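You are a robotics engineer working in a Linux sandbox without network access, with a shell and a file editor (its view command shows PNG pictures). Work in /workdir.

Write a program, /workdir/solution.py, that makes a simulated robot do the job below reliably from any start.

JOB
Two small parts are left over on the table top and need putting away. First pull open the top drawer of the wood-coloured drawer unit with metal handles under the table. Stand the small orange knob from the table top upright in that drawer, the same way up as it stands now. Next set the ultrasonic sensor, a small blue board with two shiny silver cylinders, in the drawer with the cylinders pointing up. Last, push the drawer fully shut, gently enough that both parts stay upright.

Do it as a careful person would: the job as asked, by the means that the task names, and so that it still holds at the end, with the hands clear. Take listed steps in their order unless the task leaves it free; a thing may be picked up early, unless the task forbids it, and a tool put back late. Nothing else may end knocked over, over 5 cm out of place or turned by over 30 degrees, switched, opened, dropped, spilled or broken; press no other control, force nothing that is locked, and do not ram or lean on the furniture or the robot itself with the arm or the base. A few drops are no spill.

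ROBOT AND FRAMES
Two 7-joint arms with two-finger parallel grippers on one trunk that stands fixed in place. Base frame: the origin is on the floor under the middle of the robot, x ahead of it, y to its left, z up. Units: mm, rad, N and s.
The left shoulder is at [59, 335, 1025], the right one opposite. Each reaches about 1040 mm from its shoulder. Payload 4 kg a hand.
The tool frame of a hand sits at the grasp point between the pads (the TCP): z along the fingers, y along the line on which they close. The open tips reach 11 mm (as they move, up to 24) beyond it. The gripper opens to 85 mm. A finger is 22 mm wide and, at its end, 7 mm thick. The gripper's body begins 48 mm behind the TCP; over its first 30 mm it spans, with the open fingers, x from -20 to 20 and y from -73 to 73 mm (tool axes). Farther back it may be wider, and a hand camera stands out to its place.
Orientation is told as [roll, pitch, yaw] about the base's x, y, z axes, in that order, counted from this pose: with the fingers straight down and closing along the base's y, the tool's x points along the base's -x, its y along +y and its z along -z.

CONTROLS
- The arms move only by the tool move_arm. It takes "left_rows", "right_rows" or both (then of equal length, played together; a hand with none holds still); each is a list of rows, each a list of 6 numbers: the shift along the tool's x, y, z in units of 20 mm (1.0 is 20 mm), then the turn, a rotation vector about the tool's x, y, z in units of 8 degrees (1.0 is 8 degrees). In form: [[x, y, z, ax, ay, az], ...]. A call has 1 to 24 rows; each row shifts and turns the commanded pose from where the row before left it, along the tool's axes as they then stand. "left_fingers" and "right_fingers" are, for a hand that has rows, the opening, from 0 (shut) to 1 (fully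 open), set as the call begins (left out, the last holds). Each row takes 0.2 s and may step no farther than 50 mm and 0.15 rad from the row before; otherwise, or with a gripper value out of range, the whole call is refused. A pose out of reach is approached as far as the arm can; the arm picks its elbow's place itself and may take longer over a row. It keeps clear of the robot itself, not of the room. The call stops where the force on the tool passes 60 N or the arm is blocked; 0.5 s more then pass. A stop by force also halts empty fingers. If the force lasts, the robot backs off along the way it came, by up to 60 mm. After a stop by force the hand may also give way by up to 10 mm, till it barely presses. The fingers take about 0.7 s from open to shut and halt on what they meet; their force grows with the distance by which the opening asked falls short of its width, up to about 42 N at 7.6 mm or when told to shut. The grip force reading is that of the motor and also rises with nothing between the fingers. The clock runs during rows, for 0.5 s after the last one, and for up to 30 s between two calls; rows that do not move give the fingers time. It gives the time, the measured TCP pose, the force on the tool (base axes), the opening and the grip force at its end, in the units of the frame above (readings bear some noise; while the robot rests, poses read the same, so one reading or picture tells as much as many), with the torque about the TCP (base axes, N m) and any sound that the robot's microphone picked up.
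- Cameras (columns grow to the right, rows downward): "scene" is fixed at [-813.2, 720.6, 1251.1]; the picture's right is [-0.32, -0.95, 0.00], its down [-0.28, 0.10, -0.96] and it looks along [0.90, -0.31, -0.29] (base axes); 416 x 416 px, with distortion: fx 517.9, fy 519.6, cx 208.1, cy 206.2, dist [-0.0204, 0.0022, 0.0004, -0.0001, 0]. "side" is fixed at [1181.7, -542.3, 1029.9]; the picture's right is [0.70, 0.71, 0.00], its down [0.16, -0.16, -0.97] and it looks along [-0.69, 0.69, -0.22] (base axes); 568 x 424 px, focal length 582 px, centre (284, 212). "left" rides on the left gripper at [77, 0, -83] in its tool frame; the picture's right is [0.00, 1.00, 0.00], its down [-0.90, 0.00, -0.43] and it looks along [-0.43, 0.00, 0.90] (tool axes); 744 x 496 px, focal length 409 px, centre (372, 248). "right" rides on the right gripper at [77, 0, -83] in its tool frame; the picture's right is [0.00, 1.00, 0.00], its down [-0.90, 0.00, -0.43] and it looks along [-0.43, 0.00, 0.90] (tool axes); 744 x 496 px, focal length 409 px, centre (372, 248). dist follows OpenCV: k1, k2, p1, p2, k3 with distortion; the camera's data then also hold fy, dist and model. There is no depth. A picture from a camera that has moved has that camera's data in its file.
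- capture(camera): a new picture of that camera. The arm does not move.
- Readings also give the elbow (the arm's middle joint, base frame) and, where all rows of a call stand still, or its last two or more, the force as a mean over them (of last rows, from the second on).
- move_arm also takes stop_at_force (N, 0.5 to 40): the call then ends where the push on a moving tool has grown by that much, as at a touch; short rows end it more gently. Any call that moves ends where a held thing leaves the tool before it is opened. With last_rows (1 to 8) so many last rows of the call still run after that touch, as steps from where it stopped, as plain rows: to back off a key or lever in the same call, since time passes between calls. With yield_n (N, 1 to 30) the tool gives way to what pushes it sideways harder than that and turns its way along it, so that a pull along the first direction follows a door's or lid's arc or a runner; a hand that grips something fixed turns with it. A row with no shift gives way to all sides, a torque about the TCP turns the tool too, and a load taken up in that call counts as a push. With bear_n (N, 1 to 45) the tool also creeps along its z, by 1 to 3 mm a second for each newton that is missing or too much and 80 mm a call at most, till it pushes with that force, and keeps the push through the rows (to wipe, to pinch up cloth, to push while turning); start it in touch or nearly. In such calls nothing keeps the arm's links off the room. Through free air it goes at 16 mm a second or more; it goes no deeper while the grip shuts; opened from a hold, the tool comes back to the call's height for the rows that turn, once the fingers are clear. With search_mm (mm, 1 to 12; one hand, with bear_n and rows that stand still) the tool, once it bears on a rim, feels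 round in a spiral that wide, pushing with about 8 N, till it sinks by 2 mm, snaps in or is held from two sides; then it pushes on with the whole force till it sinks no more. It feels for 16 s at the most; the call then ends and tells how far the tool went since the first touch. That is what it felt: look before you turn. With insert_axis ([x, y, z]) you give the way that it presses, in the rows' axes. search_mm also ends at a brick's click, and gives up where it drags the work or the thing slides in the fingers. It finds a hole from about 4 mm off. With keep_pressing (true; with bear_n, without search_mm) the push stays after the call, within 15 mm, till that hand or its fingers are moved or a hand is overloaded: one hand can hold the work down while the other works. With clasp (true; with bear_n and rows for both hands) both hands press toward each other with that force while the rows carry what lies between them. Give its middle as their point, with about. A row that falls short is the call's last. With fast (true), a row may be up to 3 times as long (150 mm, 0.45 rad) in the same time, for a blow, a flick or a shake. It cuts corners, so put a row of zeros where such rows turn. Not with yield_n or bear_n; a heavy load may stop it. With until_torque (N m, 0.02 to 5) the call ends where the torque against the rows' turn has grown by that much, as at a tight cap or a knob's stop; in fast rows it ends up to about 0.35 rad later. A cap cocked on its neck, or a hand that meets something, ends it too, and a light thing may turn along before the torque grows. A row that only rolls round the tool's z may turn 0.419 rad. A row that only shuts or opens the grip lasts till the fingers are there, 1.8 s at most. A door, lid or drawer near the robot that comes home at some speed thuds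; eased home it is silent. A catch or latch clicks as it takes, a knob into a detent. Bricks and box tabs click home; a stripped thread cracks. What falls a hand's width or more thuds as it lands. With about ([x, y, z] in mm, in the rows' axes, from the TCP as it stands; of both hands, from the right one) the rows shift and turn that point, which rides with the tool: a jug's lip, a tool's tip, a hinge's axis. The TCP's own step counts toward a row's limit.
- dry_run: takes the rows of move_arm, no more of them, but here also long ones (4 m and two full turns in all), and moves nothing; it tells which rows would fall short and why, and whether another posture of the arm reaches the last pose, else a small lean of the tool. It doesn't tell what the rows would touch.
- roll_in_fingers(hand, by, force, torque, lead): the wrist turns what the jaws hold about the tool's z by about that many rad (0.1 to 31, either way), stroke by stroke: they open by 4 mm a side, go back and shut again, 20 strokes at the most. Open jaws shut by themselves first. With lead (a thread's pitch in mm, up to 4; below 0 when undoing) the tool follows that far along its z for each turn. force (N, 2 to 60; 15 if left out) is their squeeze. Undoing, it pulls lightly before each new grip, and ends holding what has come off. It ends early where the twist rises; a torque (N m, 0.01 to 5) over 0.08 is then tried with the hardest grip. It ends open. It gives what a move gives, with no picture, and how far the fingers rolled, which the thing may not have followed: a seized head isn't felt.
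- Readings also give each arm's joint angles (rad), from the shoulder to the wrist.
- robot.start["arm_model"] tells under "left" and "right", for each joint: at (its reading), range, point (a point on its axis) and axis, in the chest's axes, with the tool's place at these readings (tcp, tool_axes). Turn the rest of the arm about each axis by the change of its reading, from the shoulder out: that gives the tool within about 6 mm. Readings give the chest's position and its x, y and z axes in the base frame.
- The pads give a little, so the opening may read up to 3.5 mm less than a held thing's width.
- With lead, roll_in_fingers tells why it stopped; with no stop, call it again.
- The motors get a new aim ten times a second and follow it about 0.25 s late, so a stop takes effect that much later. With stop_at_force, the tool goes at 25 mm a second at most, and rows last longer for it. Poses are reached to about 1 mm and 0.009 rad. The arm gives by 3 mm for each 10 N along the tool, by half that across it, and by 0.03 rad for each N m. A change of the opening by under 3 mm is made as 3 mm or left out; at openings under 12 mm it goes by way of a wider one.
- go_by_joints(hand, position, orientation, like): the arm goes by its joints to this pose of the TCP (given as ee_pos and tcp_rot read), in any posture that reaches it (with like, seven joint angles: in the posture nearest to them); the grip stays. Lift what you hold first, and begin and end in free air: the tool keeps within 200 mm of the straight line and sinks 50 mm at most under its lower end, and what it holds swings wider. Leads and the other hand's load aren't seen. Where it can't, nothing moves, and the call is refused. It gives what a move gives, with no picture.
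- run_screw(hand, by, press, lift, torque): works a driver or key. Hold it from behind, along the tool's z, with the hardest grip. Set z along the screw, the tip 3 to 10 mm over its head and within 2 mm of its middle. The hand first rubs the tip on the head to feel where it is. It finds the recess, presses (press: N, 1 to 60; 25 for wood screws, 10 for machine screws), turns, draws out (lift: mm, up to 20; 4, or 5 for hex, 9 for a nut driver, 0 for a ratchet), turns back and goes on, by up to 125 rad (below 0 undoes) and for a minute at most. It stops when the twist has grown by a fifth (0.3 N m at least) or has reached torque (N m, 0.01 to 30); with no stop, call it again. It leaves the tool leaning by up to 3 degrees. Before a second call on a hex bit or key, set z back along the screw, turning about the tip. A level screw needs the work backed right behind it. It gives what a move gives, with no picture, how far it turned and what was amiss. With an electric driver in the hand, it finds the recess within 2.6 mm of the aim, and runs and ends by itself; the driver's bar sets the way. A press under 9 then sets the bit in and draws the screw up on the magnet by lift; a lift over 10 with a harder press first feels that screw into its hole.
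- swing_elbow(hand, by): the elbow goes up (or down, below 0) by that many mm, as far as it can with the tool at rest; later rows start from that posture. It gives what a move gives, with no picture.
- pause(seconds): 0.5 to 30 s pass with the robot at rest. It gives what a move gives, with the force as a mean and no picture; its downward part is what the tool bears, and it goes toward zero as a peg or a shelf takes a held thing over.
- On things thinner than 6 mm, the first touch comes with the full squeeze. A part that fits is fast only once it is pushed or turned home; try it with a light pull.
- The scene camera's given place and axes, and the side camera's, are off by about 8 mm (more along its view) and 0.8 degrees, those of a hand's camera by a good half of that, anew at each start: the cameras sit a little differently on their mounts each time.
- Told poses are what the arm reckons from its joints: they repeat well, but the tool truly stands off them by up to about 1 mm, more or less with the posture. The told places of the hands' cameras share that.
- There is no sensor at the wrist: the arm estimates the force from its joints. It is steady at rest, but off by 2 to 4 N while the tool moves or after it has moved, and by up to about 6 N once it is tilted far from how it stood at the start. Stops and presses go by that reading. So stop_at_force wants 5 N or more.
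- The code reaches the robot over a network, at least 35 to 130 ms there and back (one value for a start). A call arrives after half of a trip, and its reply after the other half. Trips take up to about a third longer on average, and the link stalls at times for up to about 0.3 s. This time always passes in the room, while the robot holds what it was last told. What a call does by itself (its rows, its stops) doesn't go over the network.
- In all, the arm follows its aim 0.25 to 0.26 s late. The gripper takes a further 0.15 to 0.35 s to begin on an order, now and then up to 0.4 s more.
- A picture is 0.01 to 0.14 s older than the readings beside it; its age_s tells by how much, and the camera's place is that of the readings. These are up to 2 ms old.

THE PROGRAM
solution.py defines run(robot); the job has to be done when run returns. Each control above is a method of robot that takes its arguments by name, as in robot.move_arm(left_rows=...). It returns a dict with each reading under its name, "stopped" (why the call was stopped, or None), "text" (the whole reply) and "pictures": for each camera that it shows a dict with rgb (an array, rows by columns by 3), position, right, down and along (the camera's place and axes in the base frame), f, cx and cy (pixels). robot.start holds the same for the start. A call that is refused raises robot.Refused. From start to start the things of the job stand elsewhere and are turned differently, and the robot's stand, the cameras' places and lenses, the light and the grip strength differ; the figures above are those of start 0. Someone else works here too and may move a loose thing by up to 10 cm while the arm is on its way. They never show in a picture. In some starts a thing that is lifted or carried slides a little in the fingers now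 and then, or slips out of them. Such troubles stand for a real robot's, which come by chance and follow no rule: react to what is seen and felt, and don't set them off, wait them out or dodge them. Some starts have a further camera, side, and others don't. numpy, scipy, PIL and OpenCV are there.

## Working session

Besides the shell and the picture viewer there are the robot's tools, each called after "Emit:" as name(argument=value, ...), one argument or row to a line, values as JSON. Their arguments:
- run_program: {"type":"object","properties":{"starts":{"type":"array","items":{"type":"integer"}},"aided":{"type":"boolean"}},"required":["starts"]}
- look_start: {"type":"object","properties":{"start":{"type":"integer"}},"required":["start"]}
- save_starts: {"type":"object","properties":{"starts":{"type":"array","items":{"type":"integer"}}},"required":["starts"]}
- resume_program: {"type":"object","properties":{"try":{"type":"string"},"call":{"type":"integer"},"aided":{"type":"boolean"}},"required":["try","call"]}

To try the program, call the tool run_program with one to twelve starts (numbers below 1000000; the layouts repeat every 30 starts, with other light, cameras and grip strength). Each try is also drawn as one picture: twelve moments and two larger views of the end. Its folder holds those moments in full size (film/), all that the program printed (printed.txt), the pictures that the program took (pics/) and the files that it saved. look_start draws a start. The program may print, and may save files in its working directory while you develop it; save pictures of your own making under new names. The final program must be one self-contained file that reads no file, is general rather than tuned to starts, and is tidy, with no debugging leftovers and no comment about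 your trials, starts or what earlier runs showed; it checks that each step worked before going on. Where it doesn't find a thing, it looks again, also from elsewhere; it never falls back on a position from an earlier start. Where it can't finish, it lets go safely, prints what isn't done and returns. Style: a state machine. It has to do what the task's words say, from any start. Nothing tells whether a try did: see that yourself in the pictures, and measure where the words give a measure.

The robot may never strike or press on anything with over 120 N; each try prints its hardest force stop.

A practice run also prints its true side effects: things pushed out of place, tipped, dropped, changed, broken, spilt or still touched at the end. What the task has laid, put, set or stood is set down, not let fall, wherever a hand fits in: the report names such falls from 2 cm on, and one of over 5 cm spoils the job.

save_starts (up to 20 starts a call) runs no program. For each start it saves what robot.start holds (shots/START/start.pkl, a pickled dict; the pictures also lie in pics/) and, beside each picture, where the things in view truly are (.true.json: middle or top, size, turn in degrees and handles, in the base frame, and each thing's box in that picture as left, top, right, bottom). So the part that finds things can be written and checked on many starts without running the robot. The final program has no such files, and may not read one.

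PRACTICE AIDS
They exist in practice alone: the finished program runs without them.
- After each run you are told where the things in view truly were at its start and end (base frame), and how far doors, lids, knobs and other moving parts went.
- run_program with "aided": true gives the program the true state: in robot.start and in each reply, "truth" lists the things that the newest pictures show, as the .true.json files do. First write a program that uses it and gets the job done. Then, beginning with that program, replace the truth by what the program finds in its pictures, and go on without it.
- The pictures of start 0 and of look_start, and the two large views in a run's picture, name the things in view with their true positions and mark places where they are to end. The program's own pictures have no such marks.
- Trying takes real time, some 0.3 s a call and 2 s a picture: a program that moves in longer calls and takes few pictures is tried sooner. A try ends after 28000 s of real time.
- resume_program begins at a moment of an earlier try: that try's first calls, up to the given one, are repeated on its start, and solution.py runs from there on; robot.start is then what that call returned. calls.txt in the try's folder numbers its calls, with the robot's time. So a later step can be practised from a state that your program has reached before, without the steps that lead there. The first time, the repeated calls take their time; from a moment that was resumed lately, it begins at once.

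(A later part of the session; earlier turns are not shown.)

```bash
cd /workdir; ls; ls dev; ls runs | tail -20; wc -l dev/p*.py; grep -E "DROP|TRUE|NOMOVE|GIVEUP|!!|STATE (approach|set_part)" runs/015_start4[349]/log.txt | cut -c1-220
```

```text
__pycache__
dev
mont.py
pics
runs
shots
solution.py
start0
summ.py
summ2.py
view
aided.py
build.sh
cal.pkl
crop.py
drop.py
explib.py
kin.py
lib.py
m2.py
meas.py
mo.py
mock.py
mp.py
p0_head.py
p1a_pics.py
p1b_handle.py
p1c_parts.py
p2_motion.py
p3_plan.py
p4_job.py
rep.py
spy.py
srs.py
t1.py
t2.py
t3.py
t4.py
t5.py
t6.py
t7.py
t8.py
t9.py
tip.py
011_start15
012_start19
012_start22
013_start10
013_start13
013_start16
013_start21
014_start30
014_start31
014_start33
014_start35
014_start37
014_start38
014_start58
014_start59
015_start42
015_start43
015_start44
015_start47
015_start49
   66 dev/p0_head.py
  152 dev/p1a_pics.py
   31 dev/p1b_handle.py
  203 dev/p1c_parts.py
  370 dev/p2_motion.py
  181 dev/p3_plan.py
  471 dev/p4_job.py
 1474 total
runs/015_start43/log.txt:STATE approach_part ('right', [805.0, -206.0, 760.0], 9, 25, 20.0, 'gap', 31)
runs/015_start43/log.txt:DROP knob [179.  57. 218.]
runs/015_start43/log.txt:!! set_part_down: dropped
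runs/015_start43/log.txt:TRUE knob [224. 152. -16.] tilt 90 yaw -105.0 seen on its side 0.5 -10 [ 2. -1.]
runs/015_start43/log.txt:!! No hand can take the knob where it is.
runs/015_start43/log.txt:GIVEUP [('spare knob', array([224., 152., -16.]), 90), ('ultrasonic sensor', array([332.,  52., 252.]), 0)]
runs/015_start43/log.txt:STATE approach_part ('left', [808.0, -121.0, 760.0], -50, 35, 43.0, 'gap', 31)
runs/015_start43/log.txt:DROP sensor [179.  62. 281.]
runs/015_start43/log.txt:!! set_part_down: dropped
runs/015_start43/log.txt:TRUE sensor [183.  62. -18.] tilt 0 yaw 142.0 seen upright 0.83 143 [ 3. -3.]
runs/015_start43/log.txt:STATE approach_part ('left', [659.0, -111.0, 490.0], 323, 25, 43.0, 'gap', 31)
runs/015_start43/log.txt:DROP sensor [190.  54.  41.]
runs/015_start43/log.txt:!! set_part_down: dropped
runs/015_start43/log.txt:TRUE sensor [193.  54. -18.] tilt 0 yaw 129.0 seen upright 0.83 -51 [ 3. -4.]
runs/015_start43/log.txt:STATE approach_part ('left', [669.0, -120.0, 490.0], -51, 25, 43.0, 'gap', 28)
runs/015_start43/log.txt:DROP sensor [190.  54.  42.]
runs/015_start43/log.txt:!! set_part_down: dropped
runs/015_start43/log.txt:TRUE sensor [184.  55. -18.] tilt 0 yaw 145.0 seen upright 0.85 145 [ 3. -3.]
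runs/015_start43/log.txt:STATE approach_part ('left', [660.0, -118.0, 490.0], 325, 25, 43.0, 'gap', 31)
runs/015_start43/log.txt:STATE set_part_down ('left', [668.0, -120.0, 490.0], -37, 25, 43.0, 'gap', 31)
runs/015_start43/log.txt:!! The job is done.
runs/015_start44/log.txt:STATE approach_part ('right', [751.0, -171.0, 760.0], 13, 25, 20.0, 'gap', 31)
runs/015_start44/log.txt:DROP knob [171. -67. 242.]
runs/015_start44/log.txt:!! set_part_down: dropped
runs/015_start44/log.txt:TRUE knob [177. -64. -14.] tilt 0 yaw -24.0 seen upright 0.63 0 [ 0. -1.]
runs/015_start44/log.txt:STATE approach_part ('left', [603.0, -236.0, 486.0], -46, 25, 20.0, 'gap', 31)
runs/015_start44/log.txt:DROP knob [148.   5. 187.]
runs/015_start44/log.txt:!! set_part_down: dropped
runs/015_start44/log.txt:TRUE knob [109. -47. -14.] tilt 0 yaw -24.0 seen upright 0.58 0 [-0. -1.]
runs/015_start44/log.txt:STATE approach_part ('right', [535.0, -219.0, 486.0], 173, 10, 20.0, 'gap', 25)
runs/015_start44/log.txt:DROP knob [195.  21. 170.]
runs/015_start44/log.txt:!! set_part_down: dropped
runs/015_start44/log.txt:TRUE knob [123. -81. -12.] tilt 90 yaw -71.0 seen on its side 0.54 20 [ 1. -0.]
runs/015_start44/log.txt:STATE approach_part ('right', [550.0, -252.0, 486.0], 110, 25, 16.0, 'gap', 13)
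runs/015_start44/log.txt:!! carry_part: stopped (right hand): the held thing left the tool; the commanded pose is now the measured one
runs/015_start44/log.txt:TRUE knob [157. -45. -12.] tilt 90 yaw 92.0 seen on its side 0.49 0 [-0.  1.]
runs/015_start44/log.txt:STATE approach_part ('right', [583.0, -215.0, 486.0], -90, 30, 16.0, 'gap', 27)
runs/015_start44/log.txt:!! take_part: stopped in row 4 (right hand): the held thing left the tool; the commanded pose is now the measured one
runs/015_start44/log.txt:TRUE knob [156. -45. -12.] tilt 90 yaw 90.0 seen on its side 0.5 0 [ 1. -0.]
runs/015_start44/log.txt:STATE approach_part ('right', [583.0, -216.0, 486.0], -90, 30, 16.0, 'gap', 27)
runs/015_start44/log.txt:STATE set_part_down ('right', [636.0, -221.0, 486.0], 31, 30, 16.0, 'gap', 31)
runs/015_start44/log.txt:TRUE knob [208. -52. -12.] tilt 90 yaw -150.0 seen on its side 0.52 120 [ 0. -0.]
runs/015_start44/log.txt:STATE approach_part ('right', [634.0, -223.0, 486.0], 120, -30, 20.0, 'gap', 31)
runs/015_start44/log.txt:STATE set_part_down ('right', [636.0, -121.0, 486.0], 40, 40, 20.0, 'gap', 31)
runs/015_start44/log.txt:TRUE knob [209.  51. -14.] tilt 0 yaw 129.0 seen upright 0.64 0 [ 0. -1.]
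runs/015_start44/log.txt:STATE approach_part ('right', [897.0, -81.0, 760.0], -3, 35, 18.0, 'gap', 31)
runs/015_start44/log.txt:!! carry_part: stopped (right hand): the held thing left the tool; the commanded pose is now the measured one
runs/015_start44/log.txt:TRUE sensor [337. 115. 261.] tilt 101 yaw -8.0 seen on its side 0.5 -10 [-0.  0.]
runs/015_start44/log.txt:STATE approach_part ('right', [762.0, -56.0, 760.0], 350, 25, 43.0, 'gap', 31)
runs/015_start44/log.txt:!! carry_part: stopped (right hand): the held thing left the tool; the commanded pose is now the measured one
runs/015_start44/log.txt:TRUE sensor [302.  73. 261.] tilt 101 yaw -2.0 seen on its side 0.46 0 [-1. -1.]
runs/015_start44/log.txt:STATE approach_part ('right', [727.0, -99.0, 760.0], 0, 25, 43.0, 'gap', 31)
runs/015_start44/log.txt:!! carry_part: stopped (right hand): the held thing left the tool; the commanded pose is now the measured one
runs/015_start44/log.txt:TRUE sensor [155.  47. -14.] tilt 180 yaw -114.0 seen on its side 0.39 -90 [ 518. -170.]
runs/015_start44/log.txt:!! No hand can take the sensor where it is.
runs/015_start44/log.txt:GIVEUP [('spare knob', array([209.,  51., -14.]), 0), ('ultrasonic sensor', array([155.,  47., -14.]), 180)]
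runs/015_start44/log.txt:!! Not done: putting the sensor away, shutting the drawer.
runs/015_start49/log.txt:STATE approach_part ('left', [738.0, -124.0, 760.0], -34, 25, 20.0, 'gap', 31)
runs/015_start49/log.txt:DROP knob [161.  49. 174.]
runs/015_start49/log.txt:!! set_part_down: dropped
runs/015_start49/log.txt:!! The knob is nowhere to be seen.
runs/015_start49/log.txt:GIVEUP [('spare knob', array([379., 153., -15.]), 90), ('ultrasonic sensor', array([416.,  21., 253.]), 0)]
runs/015_start49/log.txt:STATE approach_part ('right', [841.0, -103.0, 760.0], -5, 25, 18.0, 'gap', 31)
runs/015_start49/log.txt:!! approach_part: the sensor is not seen where it was
runs/015_start49/log.txt:STATE approach_part ('right', [878.0, -174.0, 760.0], -22, 30, 18.0, 'gap', 31)
runs/015_start49/log.txt:DROP sensor [147. -70. 160.]
runs/015_start49/log.txt:!! set_part_down: dropped
runs/015_start49/log.txt:TRUE sensor [ 117. -125.  -11.] tilt 101 yaw -29.0 seen on its side 0.35 -30 [ 0. -0.]
runs/015_start49/log.txt:STATE approach_part ('right', [545.0, -247.0, 489.0], 240, 25, 16.0, 'gap', 13)
runs/015_start49/log.txt:STATE set_part_down ('right', [622.0, -146.0, 489.0], 18, 25, 16.0, 'gap', 29)
runs/015_start49/log.txt:TRUE sensor [193. -23. -11.] tilt 101 yaw 108.0 seen on its side 0.34 110 [1. 1.]
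runs/015_start49/log.txt:STATE approach_part ('right', [621.0, -143.0, 489.0], 290, 40, 43.0, 'gap', 31)
runs/015_start49/log.txt:STATE set_part_down ('right', [623.0, -171.0, 489.0], 116, -30, 43.0, 'gap', 31)
runs/015_start49/log.txt:TRUE sensor [193. -45. -17.] tilt 0 yaw 115.0 seen upright 0.81 -65 [ 2. -4.]
runs/015_start49/log.txt:!! The job is done.
```

```bash
cd /workdir/dev; cat p0_head.py p2_motion.py
```

```text
"""Put the orange knob and the ultrasonic sensor away in the top drawer, and shut it.

Lengths are in mm and angles in rad, in the robot's base frame unless stated.
"""
from collections import Counter
from dataclasses import dataclass, replace
from itertools import combinations, product

import cv2
import numpy as np
from scipy.optimize import least_squares
from scipy.spatial import ConvexHull
from scipy.spatial.transform import Rotation

HANDS = ("left", "right")
OTHER = {"left": "right", "right": "left"}
UP = np.array([0.0, 0.0, 1.0])
FINGERS_DOWN = np.diag([-1.0, 1.0, -1.0])
FULL_OPENING = 85.0
HALF_PAD = 11.0
CAMERA_AT = np.array([77.0, 0.0, -83.0])
CAMERA_LOOKS = np.array([-0.43, 0.0, 0.903])


class Trouble(Exception):
    """A step did not work; the message says what was found."""


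# ---------------------------------------------------------------- geometry

def unit(v):
    return v / np.linalg.norm(v, axis=-1, keepdims=True)


def wrap(angle):
    return (angle + np.pi) % (2 * np.pi) - np.pi


def heading(azimuth):
    return np.array([np.cos(azimuth), np.sin(azimuth), 0.0])


def azimuth_of(v):
    return float(np.arctan2(v[1], v[0]))


def turn_z(a):
    c, s, o = np.cos(a), np.sin(a), np.zeros_like(a)
    return np.stack([c, -s, o, s, c, o, o, o, o + 1], -1).reshape(np.shape(a) + (3, 3))


def turn_y(a):
    c, s, o = np.cos(a), np.sin(a), np.zeros_like(a)
    return np.stack([c, o, s, o, o + 1, o, -s, o, c], -1).reshape(np.shape(a) + (3, 3))


def tool_axes(azimuth, lean, roll=0.0):
    """Fingers leaning from straight down toward the azimuth; at roll 0 the camera is on top."""
    return turn_z(azimuth) @ turn_y(-lean) @ np.diag([1.0, -1.0, -1.0]) @ turn_z(roll)


def tip_reach(opening):
    """How far the finger tips reach beyond the TCP at this opening."""
    return np.sqrt(57.0 ** 2 - (opening / 2 - 5) ** 2) - 32.5


# ---------------------------------------------------------------- furniture

def box_distance(points, boxes):
    """The distance from each point to the nearest box; negative inside."""
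    gap = np.full(points.shape[:-1], np.inf)
    for low, high in boxes:
        outside = np.maximum(np.asarray(low) - points, points - np.asarray(high))
        distance = np.linalg.norm(np.maximum(outside, 0), axis=-1)
        gap = np.minimum(gap, distance + np.minimum(outside.max(-1), 0))
    return gap


@dataclass
class Table:
    top: float
    inward: np.ndarray      # level unit vector from the front edge into the table
    edge: float             # the front edge is where point @ inward equals this

    THICKNESS = 36.0

    @property
    def left(self):
        return np.cross(UP, self.inward)

    @property
    def axes(self):
        return np.column_stack([self.inward, self.left, UP])

    @property
    def azimuth(self):
        return azimuth_of(self.inward)

    @property
    def ahead(self):
        """How far along the edge the place straight ahead of the robot is."""
        return self.edge / self.inward[0] * self.left[0]

    def point(self, depth, along, height=0.0):
        return self.axes @ [self.edge + depth, along, self.top + height]

    def depth(self, points):
        return points @ self.inward - self.edge

    def boxes(self):
        """The top, the frame under it and the tall things at the back, in the table's axes."""
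        e, t = self.edge, self.top
        return [([e, -3000, t - 40], [3000, 3000, t]),
                ([e + 65, -3000, t - 135], [3000, 3000, t]),
                ([e + 125, -3000, 0], [3000, 3000, t]),
                ([e + 420, -3000, t], [3000, 3000, t + 200])]


@dataclass
class Drawer:
    """The drawer's parts are laid out from the middle of its handle, in the table's axes."""
    table: Table
    shut: np.ndarray
    pulled: float = 0.0

    FLOOR = -26.0
    BAR_RADIUS = 6.0
    BAR_LENGTH = 170.0
    INSIDE_FRONT = 70.0
    INSIDE_HALF_WIDTH = 163.0

    @property
    def handle(self):
        return self.shut - self.table.inward * self.pulled

    def point(self, behind, aside, above=0.0):
        return self.handle + self.table.axes @ [behind, aside, self.FLOOR + above]

    def local(self, points):
        return (points - self.handle) @ self.table.axes

    def covers(self, points, margin=0.0):
        """Whether these points lie over the drawer's floor."""
        at = self.local(points)
        return ((at[..., 0] > self.INSIDE_FRONT + margin)
                & (np.abs(at[..., 1]) < self.INSIDE_HALF_WIDTH - margin))

    def boxes(self):
        w = self.INSIDE_HALF_WIDTH
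        parts = [([-6, -90, -6], [36, 90, 6]),
                 ([36, -200, -60], [54, 200, 58]),
                 ([54, -w, -60], [self.INSIDE_FRONT, w, 33]),
                 ([54, w, -60], [600, w + 14, 33]),
                 ([54, -w - 14, -60], [600, -w, 33]),
                 ([54, -w, -60], [600, w, self.FLOOR])]
        origin = self.handle @ self.table.axes
        return [(origin + low, origin + high) for low, high in parts]


class Room:
    """What is known of the furniture, for keeping the arms clear of it."""

    TRUNK = [([-120, -470, 680], [160, 470, 740]), ([-90, -90, 0], [90, 90, 740])]

    def __init__(self):
        self.table = None
        self.drawer = None

    def clearance(self, centres, radii):
        """The smallest gap between the furniture and a set of balls (last but one axis)."""
        gap = box_distance(centres, self.TRUNK)
        if self.table:
            boxes = self.table.boxes() + (self.drawer.boxes() if self.drawer else [])
            gap = np.minimum(gap, box_distance(centres @ self.table.axes, boxes))
        return (gap - radii).min(-1)

    def catches(self, points):
        """Whether the table or the open drawer lies under these points."""
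        return (self.table.depth(points) > 15) | self.drawer.covers(points, 35)


# ---------------------------------------------------------------- arms

# Balls (x, y, z, radius in the tool frame) round the hand behind its fingers.
HAND_BALLS = np.array([
    [0, 0, -65, 28], [0, 48, -75, 22], [0, -48, -75, 22], [0, 0, -100, 42], [0, 0, -135, 44],
    [82, 0, -93, 26], [-44, 0, -98, 26], [58, 24, -152, 26], [58, -24, -152, 26],
    [0, 0, -185, 44], [0, 0, -245, 46]], float)


def finger_balls(opening):
    y, tip = opening / 2, tip_reach(opening)
    return np.array([[0, side * (y + out), tip - back, radius] for side in (-1, 1)
                     for out, back, radius in ((3, 8, 12), (7, 35, 15), (17, 62, 20))])


class Kinematics:
    """One arm as a shoulder, an elbow and a wrist, with the swing of the elbow left free."""

    SWINGS = np.radians(np.arange(-80.0, 81.0, 5.0))
    COMFORT = np.array([0.5, 0.4, 1.3, 0.25, 1.3, 0.5, 1.0])

    def __init__(self, start, hand):
        model = start["arm_model"][hand]
        chest, origin = np.array(start["chest axes"]).T, np.array(start["chest position"])
        points = np.array(model["point"]) @ chest.T + origin
        axes = np.array(model["axis"]) @ chest.T
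        upper, fore = points[3] - points[1], points[5] - points[3]
        tool = chest @ model["tcp"] + origin - points[5]
        self.low, self.high = np.array(model["range"]).T
        self.shoulder = np.array([points[0, 0], points[0, 1], points[1, 2]])
        self.lengths = np.linalg.norm([upper, fore, tool], axis=1)
        self.signs = np.sign([axes[0, 2], 1, axes[2] @ upper, 1, axes[4] @ fore, 1, axes[6] @ tool])

    def forward(self, joints):
        """Elbow, wrist, TCP and tool axes for any array of postures."""
        a = np.moveaxis(np.asarray(joints) * self.signs, -1, 0)
        axes = turn_z(a[0]) @ turn_y(a[1])
        elbow = self.shoulder + axes[..., 2] * self.lengths[0]
        axes = axes @ turn_z(a[2]) @ turn_y(a[3])
        wrist = elbow + axes[..., 2] * self.lengths[1]
        axes = axes @ turn_z(a[4]) @ turn_y(a[5]) @ turn_z(a[6] + np.pi)
        return elbow, wrist, wrist + axes[..., 2] * self.lengths[2], axes

    def stretch(self, position, axes):
        """The wrist's distance from the shoulder as a share of the most there can be."""
        wrist = position - axes[:, 2] * self.lengths[2]
        return np.linalg.norm(wrist - self.shoulder) / self.lengths[:2].sum()

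    def postures(self, position, axes):
        """The postures for a pose, by wrist bend and elbow swing, and how awkward each is."""
        upper, fore, tool = self.lengths
        line = position - axes[:, 2] * tool - self.shoulder
        span = np.clip(np.linalg.norm(line), upper - fore + 1, upper + fore - 1)
        along = unit(line)
        above = unit(UP - along * along[2])
        spread = np.arccos((upper ** 2 + span ** 2 - fore ** 2) / (2 * upper * span))
        arm = along * np.cos(spread) + np.sin(spread) * (
            np.outer(np.cos(self.SWINGS), above) + np.outer(np.sin(self.SWINGS), np.cross(above, along)))
        a1, a2 = np.arctan2(arm[:, 1], arm[:, 0]), np.arccos(arm[:, 2])
        frame = turn_z(a1) @ turn_y(a2)
        forearm = np.einsum("nji,nj->ni", frame, unit(along * span - arm * upper))
        a3, a4 = np.arctan2(forearm[:, 1], forearm[:, 0]), np.arccos(forearm[:, 2])
        rest = (frame @ turn_z(a3) @ turn_y(a4)).transpose(0, 2, 1) @ axes @ turn_z(np.pi)
        a5 = np.arctan2(rest[:, 1, 2], rest[:, 0, 2])
        a6 = np.arccos(np.clip(rest[:, 2, 2], -1, 1))
        a7 = np.arctan2(rest[:, 2, 1], -rest[:, 2, 0])
        joints = self.signs * np.concatenate([
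            np.column_stack([a1, a2, a3, a4, a5, a6, a7]),
            np.column_stack([a1, a2, a3, a4, wrap(a5 + np.pi), -a6, wrap(a7 + np.pi)])])
        spare = np.minimum(joints - self.low, self.high - joints)
        cost = 4 * (np.maximum(self.COMFORT - spare, 0) ** 2).sum(1) + 0.4 * np.tile(self.SWINGS, 2) ** 2
        cost += 0.15 * joints[:, 4] ** 2
        cost[spare.min(1) < 0.04] = np.inf
        if self.stretch(position, axes) > 0.98:
            cost[:] = np.inf
        return joints, cost

    def balls(self, joints, opening):
        """Centres and radii of balls that cover the arm in these postures."""
        elbow, wrist, tcp, axes = self.forward(joints)
        hand = np.vstack([finger_balls(opening), HAND_BALLS])
        links = [a + (b - a) * share for a, b in ((self.shoulder, elbow), (elbow, wrist))
                 for share in (0.25, 0.5, 0.75, 1.0)]
        centres = np.concatenate([tcp[..., None, :] + hand[:, :3] @ np.swapaxes(axes, -1, -2),
                                  np.stack(links, -2)], -2)
        return centres, np.concatenate([hand[:, 3], [55, 55, 60, 70, 55, 48, 45, 50]])


class Arms:
    """Moves the two arms and keeps their latest readings."""

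    def __init__(self, robot, room):
        self.robot, self.room = robot, room
        self.reading = robot.start
        self.model = {hand: Kinematics(robot.start, hand) for hand in HANDS}
        self.random = np.random.default_rng(0)

    def position(self, hand):
        return np.array(self.reading[hand + "_ee_pos"], float)

    def axes(self, hand):
        return Rotation.from_euler("xyz", self.reading[hand + "_tcp_rot"]).as_matrix() @ FINGERS_DOWN

    def joints(self, hand):
        return np.array(self.reading[hand + "_joint angles"], float)

    def opening(self, hand):
        return float(self.reading[hand + "_opening"])

    def play(self, hand, rows, **options):
        """Runs rows of any number; returns why they were stopped, or None."""
        rows = np.asarray(rows, float).tolist()
        for first in range(0, len(rows), 24):
            self.reading = self.robot.move_arm(**{hand + "_rows": rows[first:first + 24]}, **options)
            if self.reading["stopped"]:
                return self.reading["stopped"]
        return None

    def grip(self, hand, opening):
        """Sets the fingers; returns the opening that they reach."""
        self.play(hand, np.zeros((4, 6)), **{hand + "_fingers": min(opening / FULL_OPENING, 1.0)})
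        return self.opening(hand)

    def rows_to(self, hand, position, axes, step):
        begin = self.axes(hand)
        shift = position - self.position(hand)
        turn = np.zeros(3) if axes is None else Rotation.from_matrix(begin.T @ axes).as_rotvec()
        count = int(max(np.linalg.norm(shift) / step, np.linalg.norm(turn) / 0.08)) + 1
        frames = begin @ Rotation.from_rotvec(np.outer(np.arange(count) / count, turn)).as_matrix()
        return np.hstack([shift @ frames / 20, np.tile(turn / np.radians(8), (count, 1))]) / count

    def slide(self, hand, position, axes=None, step=15.0):
        """Moves the tool on a straight line, so many mm to a row."""
        stopped = self.play(hand, self.rows_to(hand, position, axes, step))
        if stopped or np.linalg.norm(self.position(hand) - position) > 8:
            raise Trouble(stopped or f"the {hand} hand fell short of its aim")

    def feel(self, hand, position, axes=None, step=2.0, force=6.0):
        """Moves the tool slowly on a straight line; tells whether it was stopped on the way."""
        return bool(self.play(hand, self.rows_to(hand, position, axes, step), stop_at_force=force))

    def clearance(self, hand, joints):
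        """How far this arm, in these postures, stays from the furniture and the rest of the robot."""
        other = OTHER[hand]
        centres, radii = self.model[hand].balls(joints, self.opening(hand))
        others, other_radii = self.model[other].balls(self.joints(other), self.opening(other))
        gap = self.room.clearance(centres, radii)
        for centre, radius in zip(others[9:], other_radii[9:]):
            apart = np.linalg.norm(centres - centre, axis=-1) - radii - radius
            gap = np.minimum(gap, apart.min(-1) - 20)
        for model, below in product(self.model.values(), (0, 100, 200)):
            apart = np.linalg.norm(centres - model.shoulder + below * UP, axis=-1) - radii - 80
            gap = np.minimum(gap, apart[..., :-8].min(-1))
        return gap

    def sequence(self, hand, poses):
        """The best postures for poses that follow on one another, and how awkward they are."""
        joints, costs = map(np.array, zip(*(self.model[hand].postures(*pose) for pose in poses)))
        steps = np.abs(np.diff(joints, axis=0)).max(-1, initial=0)
        cost = costs.max(0) + (np.maximum(steps - 0.5, 0) ** 2).sum(0)
        best = np.argmin(cost + 0.01 * np.abs(joints[0] - self.joints(hand)).sum(1))
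        return joints[:, best], cost[best]

    def posture(self, hand, poses):
        path, cost = self.sequence(hand, poses)
        return path[0], cost

    def route(self, hand, goal, carrying):
        """Postures that lead clear of everything to the goal, or None. A load stays over furniture."""
        model, begin = self.model[hand], self.joints(hand)
        ends = np.array([begin, goal])
        wanted = min(40.0, self.clearance(hand, ends).min() - 2)
        ceiling = model.forward(ends)[2][:, 2].max() + 15
        shares = np.linspace(0, 1, 16)[:, None]
        best, middle = (np.inf, None), ends.mean(0)
        for spread in (0.0, 0.12, 0.25, 0.12, 0.5, 0.12, 0.06):
            vias = middle + spread * self.random.normal(size=(150 if spread else 1, 7))
            vias = np.clip(vias, model.low + 0.1, model.high - 0.1)[:, None]
            paths = np.concatenate([begin + (vias - begin) * shares, vias + (goal - vias) * shares], 1)
            fault = np.maximum(wanted - self.clearance(hand, paths).min(1), 0)
            if carrying:
                _, _, tcp, axes = model.forward(paths)
                fault += 40 * (~self.room.catches(tcp)).mean(1)
                fault += 0.1 * np.maximum(tcp[..., 2].max(1) - ceiling, 0)
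                fault += 20 * np.maximum(np.abs(axes[..., 2, 1]).max(1) - 0.25, 0)
            if spread == 0 and fault[0] == 0:
                return [goal]
            cost = fault + 3 * np.linalg.norm(vias[:, 0] - ends.mean(0), axis=1)
            pick = np.argmin(cost)
            if cost[pick] < best[0]:
                best, middle = (cost[pick], paths[pick]), vias[pick, 0]
        return [middle, goal] if self.clearance(hand, best[1]).min() > min(wanted, 18.0) - 3 else None

    def swing(self, hand, goal, pose=None, splits=3):
        """Goes by the joints to a posture; a way that is too bowed for one move is halved."""
        model, begin = self.model[hand], self.joints(hand)
        shares = np.linspace(0, 1, 12)[:, None]
        way = model.forward(begin + (goal - begin) * shares)[2]
        bow = np.linalg.norm(way - way[0] - (way[-1] - way[0]) * shares, axis=1).max()
        sag = way[[0, -1], 2].min() - way[:, 2].min()
        if (bow < 160 and sag < 35) or not splits:
            position, axes = pose or model.forward(goal)[2:]
            angles = Rotation.from_matrix(axes @ FINGERS_DOWN).as_euler("xyz")
            try:
                self.reading = self.robot.go_by_joints(
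                    hand=hand, position=position.tolist(), orientation=angles.tolist(), like=goal.tolist())
            except self.robot.Refused:
                if not splits:
                    raise
            else:
                if self.reading["stopped"]:
                    raise Trouble(self.reading["stopped"])
                return
        self.swing(hand, (begin + goal) / 2, None, splits - 1)
        self.swing(hand, goal, pose, splits - 1)

    def travel(self, hand, position, axes, then=(), carrying=False):
        """Goes through free air to a pose, in a posture that also suits the poses that follow."""
        goal, cost = self.posture(hand, [(position, axes), *then])
        if not np.isfinite(cost):
            raise Trouble(f"a pose is out of reach of the {hand} arm")
        route = self.route(hand, goal, carrying) or self.route(hand, goal, carrying)
        if route is None and not carrying:
            for joints in self.route(hand, self.posture(hand, [self.rest(hand)])[0], False) or []:
                self.swing(hand, joints)
            route = self.route(hand, goal, False)
        if route is None:
            raise Trouble(f"no clear way for the {hand} arm")
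        for joints in route:
            self.swing(hand, joints, (position, axes) if joints is goal else None)

    def viewpoint(self, hand, aim, azimuth, lean, roll, distance):
        """A pose that points the camera at a place as nearly in the way asked as can be, or None."""
        best = (np.inf, None)
        for turn, tilt, scale in product((0, -0.3, 0.3, -0.6, 0.6), (0, -0.15, 0.15, -0.3, 0.3, -0.5, 0.5),
                                         (1, 0.85, 1.15, 0.7)):
            cost = 3 * turn ** 2 + 8 * tilt ** 2 + 6 * (scale - 1) ** 2
            if cost < best[0]:
                axes = tool_axes(azimuth + turn, lean + tilt, roll)
                position = aim - axes @ (CAMERA_AT + CAMERA_LOOKS * distance * scale)
                joints, awkward = self.posture(hand, [(position, axes)])
                if cost + awkward < best[0] and self.room.clearance(
                        *self.model[hand].balls(joints, FULL_OPENING)) > 40:
                    best = (cost + awkward, (position, axes))
        return best[1]

    def rest(self, hand):
        """A pose out of the way, high on the arm's own side."""
        shoulder = self.model[hand].shoulder
        azimuth = 0.7 * np.sign(shoulder[1])
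        return shoulder + 400 * heading(azimuth) + 20 * UP, tool_axes(azimuth, 0.2)

    def park(self, hand):
        if np.linalg.norm(self.rest(hand)[0] - self.position(hand)) > 20:
            self.travel(hand, *self.rest(hand))
```

```bash
cd /workdir/dev; cat p3_plan.py
```

```text
# ---------------------------------------------------------------- plans

PITCH = np.radians(70.0)    # turns a part far enough to settle on its next face


@dataclass
class Stroke:
    """How a hand holds the handle: it straightens up as the drawer comes out from under the table."""
    hand: str
    drawer: Drawer
    roll: float
    skew: float
    length: float

    FLAT_RUN = 100.0

    def pose(self, pulled, back=0.0):
        table = self.drawer.table
        lean = np.interp(pulled, [self.FLAT_RUN, self.length], np.radians([55, 27]))
        axes = tool_axes(table.azimuth, lean, self.roll) @ turn_y(self.skew)
        return self.drawer.shut - table.inward * pulled - axes[:, 2] * back, axes

    def poses(self):
        """From the approach to the shut drawer to the retreat from the open one."""
        along = [self.pose(pulled) for pulled in np.linspace(0, self.length, 5)]
        return [self.pose(0, 90), *along, self.pose(self.length, 65)]


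def plan_stroke(arms, drawer, hands):
    """The hand, hold and length of pull that suit the arms best."""
    best = (np.inf, None)
    for hand, roll, skew, length in product(hands, (np.pi / 2, -np.pi / 2), (0, 0.3, 0.55),
                                            (340, 320, 300, 280, 260)):
        stroke = Stroke(hand, drawer, roll, -skew, length)
        cost = 0.025 * (340 - length) + 1.5 * skew
        if cost >= best[0]:
            continue
        poses = stroke.poses()
        path, awkward = arms.sequence(hand, poses)
        centres, radii = arms.model[hand].balls(path, 20)
        gap = (box_distance(centres, Room.TRUNK) - radii).min()
        cost += awkward + 0.15 * max(35 - gap, 0)
        if cost < best[0] and gap > 10:
            best = (cost, stroke)
    if best[1] is None:
        raise Trouble("neither hand can work the drawer")
    return best[1]


@dataclass
class Grasp:
    """A hand's hold on a part that stands on a level surface, the finger tips just clear of it."""
    hand: str
    foot: np.ndarray
    azimuth: float
    lean: float
    width: float
    opening: float

    TIP_GAP = 3.0

    def pose(self, up=0.0, back=0.0):
        axes, low_side = tool_axes(self.azimuth, self.lean), -np.copysign(HALF_PAD, self.lean)
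        corner = (self.foot + (self.TIP_GAP + up) * UP
                  + heading(self.azimuth) * low_side * np.cos(2 * self.lean))
        return corner - axes @ [low_side, 0.0, tip_reach(self.width) + back], axes

    def touch_down(self):
        """How far below its pose the hand is when the open fingers meet the surface."""
        return self.TIP_GAP + (tip_reach(self.width) - tip_reach(self.opening)) * np.cos(self.lean)

    def footprint(self):
        """Points of the surface that the fingers cover on their way in."""
        aside = np.linspace(self.width / 2 + 7, self.opening / 2 + 12, 6)
        return grid(self.foot, heading(self.azimuth), heading(self.azimuth + np.pi / 2),
                    np.arange(-26.0, 15.0, 4.0), np.concatenate([aside, -aside]))

    def gap(self, room):
        """How far the hand stays from the furniture on its way in, the surface left out."""
        position, axes = self.pose()
        way = position - np.outer([0, 40, 80, 130], axes[:, 2])[:, None]
        fingers = finger_balls(self.opening)
        centres = way + fingers[:, :3] @ axes.T
        centres[..., 2] = np.maximum(centres[..., 2], self.foot[2] + fingers[:, 3] + 27)
        return min(room.clearance(way + HAND_BALLS[:, :3] @ axes.T, HAND_BALLS[:, 3]).min(),
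                   room.clearance(centres, fingers[:, 3]).min() + 4)

    def cost(self, arms):
        """How tight and awkward this hold is; infinite if it cannot be taken."""
        gap = self.gap(arms.room)
        if gap < 5:
            return np.inf
        path, awkward = arms.sequence(self.hand, [self.pose(back=110), self.pose()])
        centres, radii = arms.model[self.hand].balls(path, self.opening)
        if arms.room.clearance(centres[:, -8:], radii[-8:]).min() < 10:
            return np.inf
        stretch = arms.model[self.hand].stretch(*self.pose())
        return awkward + 0.1 * max(35 - gap, 0) + 30 * max(stretch - 0.95, 0)


def cheapest(options, further_cost):
    """The best of some (cost, option) pairs once a further, slow cost is added, with its whole cost."""
    best = (np.inf, None)
    for cost, option in sorted(options, key=lambda pair: pair[0]):
        if cost >= best[0]:
            break
        cost += further_cost(option)
        if cost < best[0]:
            best = (cost, option)
    return best


def holds(part, shoulder):
    """Ways to take a part as it lies: (azimuth, width, cost, pitches that turn it toward upright)."""
    seen = part.seen
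    if part.depth is None and seen.lie != "on its side":
        around = azimuth_of(seen.foot - shoulder) + np.radians(np.arange(-180, 180, 20))
        ways = [(azimuth, part.width, 0.0, (PITCH, -PITCH)) for azimuth in around]
    else:
        side = seen.lie == "on its side"
        across = 16.0 if side else part.depth
        ways = [(seen.azimuth, part.width, 0.0, (PITCH,) if side else (PITCH, -PITCH)),
                (seen.azimuth + np.pi, part.width, 0.0, (-PITCH,) if side else (PITCH, -PITCH)),
                (seen.azimuth + np.pi / 2, across, 1.5, ()), (seen.azimuth - np.pi / 2, across, 1.5, ())]
    return [(*way[:3], ()) for way in ways] if seen.lie == "upright" else ways


def plan_place(arms, grasp, spots, facing=None):
    """Where among the (cost, foot) spots a part held like this is best set down, and at what cost.

    A part that is still to be righted has its top toward facing, counted from the hand's azimuth;
    it is put where the hand can come at it from that side.
    """
    shoulder = arms.model[grasp.hand].shoulder
    most = 60 if grasp.lean > 0 and facing is None else 180
    options = [(cost + 0.2 * abs(turn), replace(grasp, foot=foot, azimuth=azimuth_of(foot - shoulder) + turn))
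               for cost, foot in spots for turn in np.radians(np.arange(-most, most + 1, 20))]

    def further_cost(place):
        cost = place.cost(arms)
        if facing is not None and np.isfinite(cost):
            cost += replace(place, azimuth=place.azimuth + facing + np.pi, lean=np.radians(40)).cost(arms)
        return cost

    return cheapest(options, further_cost)


def plan_move(arms, part, patch, hands, spots, failed):
    """The best grasp for a part and the place to take it to, or None. A tipped part is turned on the way."""
    seen, options, places = part.seen, [], {}
    upright = seen.lie == "upright"
    for hand in hands:
        shoulder = arms.model[hand].shoulder
        for (azimuth, width, cost, pitches), spare in product(holds(part, shoulder), (22.0, 12.0)):
            grasp = Grasp(hand, seen.foot, azimuth, 0.0, width, width + spare + 8 * (width == part.depth))
            cost += (22 - spare) / 10 + 12 * patch.clutter(grasp.footprint())
            cost += 0.2 * abs(wrap(azimuth - azimuth_of(seen.foot - shoulder)))
            cost += sum(4 * np.cos((azimuth - other.azimuth) / 2) ** 20 for other in failed
                        if np.linalg.norm(other.foot - grasp.foot) < 15)
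            for lean, pitch in product(np.radians(np.arange(-35, 56, 5)), (0.0, *pitches)):
                if pitch == 0 and lean > 0:
                    effort = 3 * abs(lean - np.radians(25)) + 6 * (not upright)
                elif pitch != 0 and -0.62 < lean + pitch < 0.97:
                    effort = 0.0
                else:
                    continue
                options.append((cost + effort, (replace(grasp, lean=lean), pitch)))

    def place_for(grasp, pitch):
        facing = None if upright or pitch else round(wrap(seen.azimuth - grasp.azimuth), 1)
        key = (grasp.hand, round(grasp.lean + pitch, 2), grasp.width, grasp.opening, facing)
        if key not in places:
            places[key] = plan_place(arms, replace(grasp, lean=grasp.lean + pitch), spots, facing)
        return places[key]

    def further_cost(option):
        cost = option[0].cost(arms)
        return cost + place_for(*option)[0] if np.isfinite(cost) else cost

    best = cheapest(options, further_cost)[1]
    return best and (best[0], place_for(*best)[1])
```

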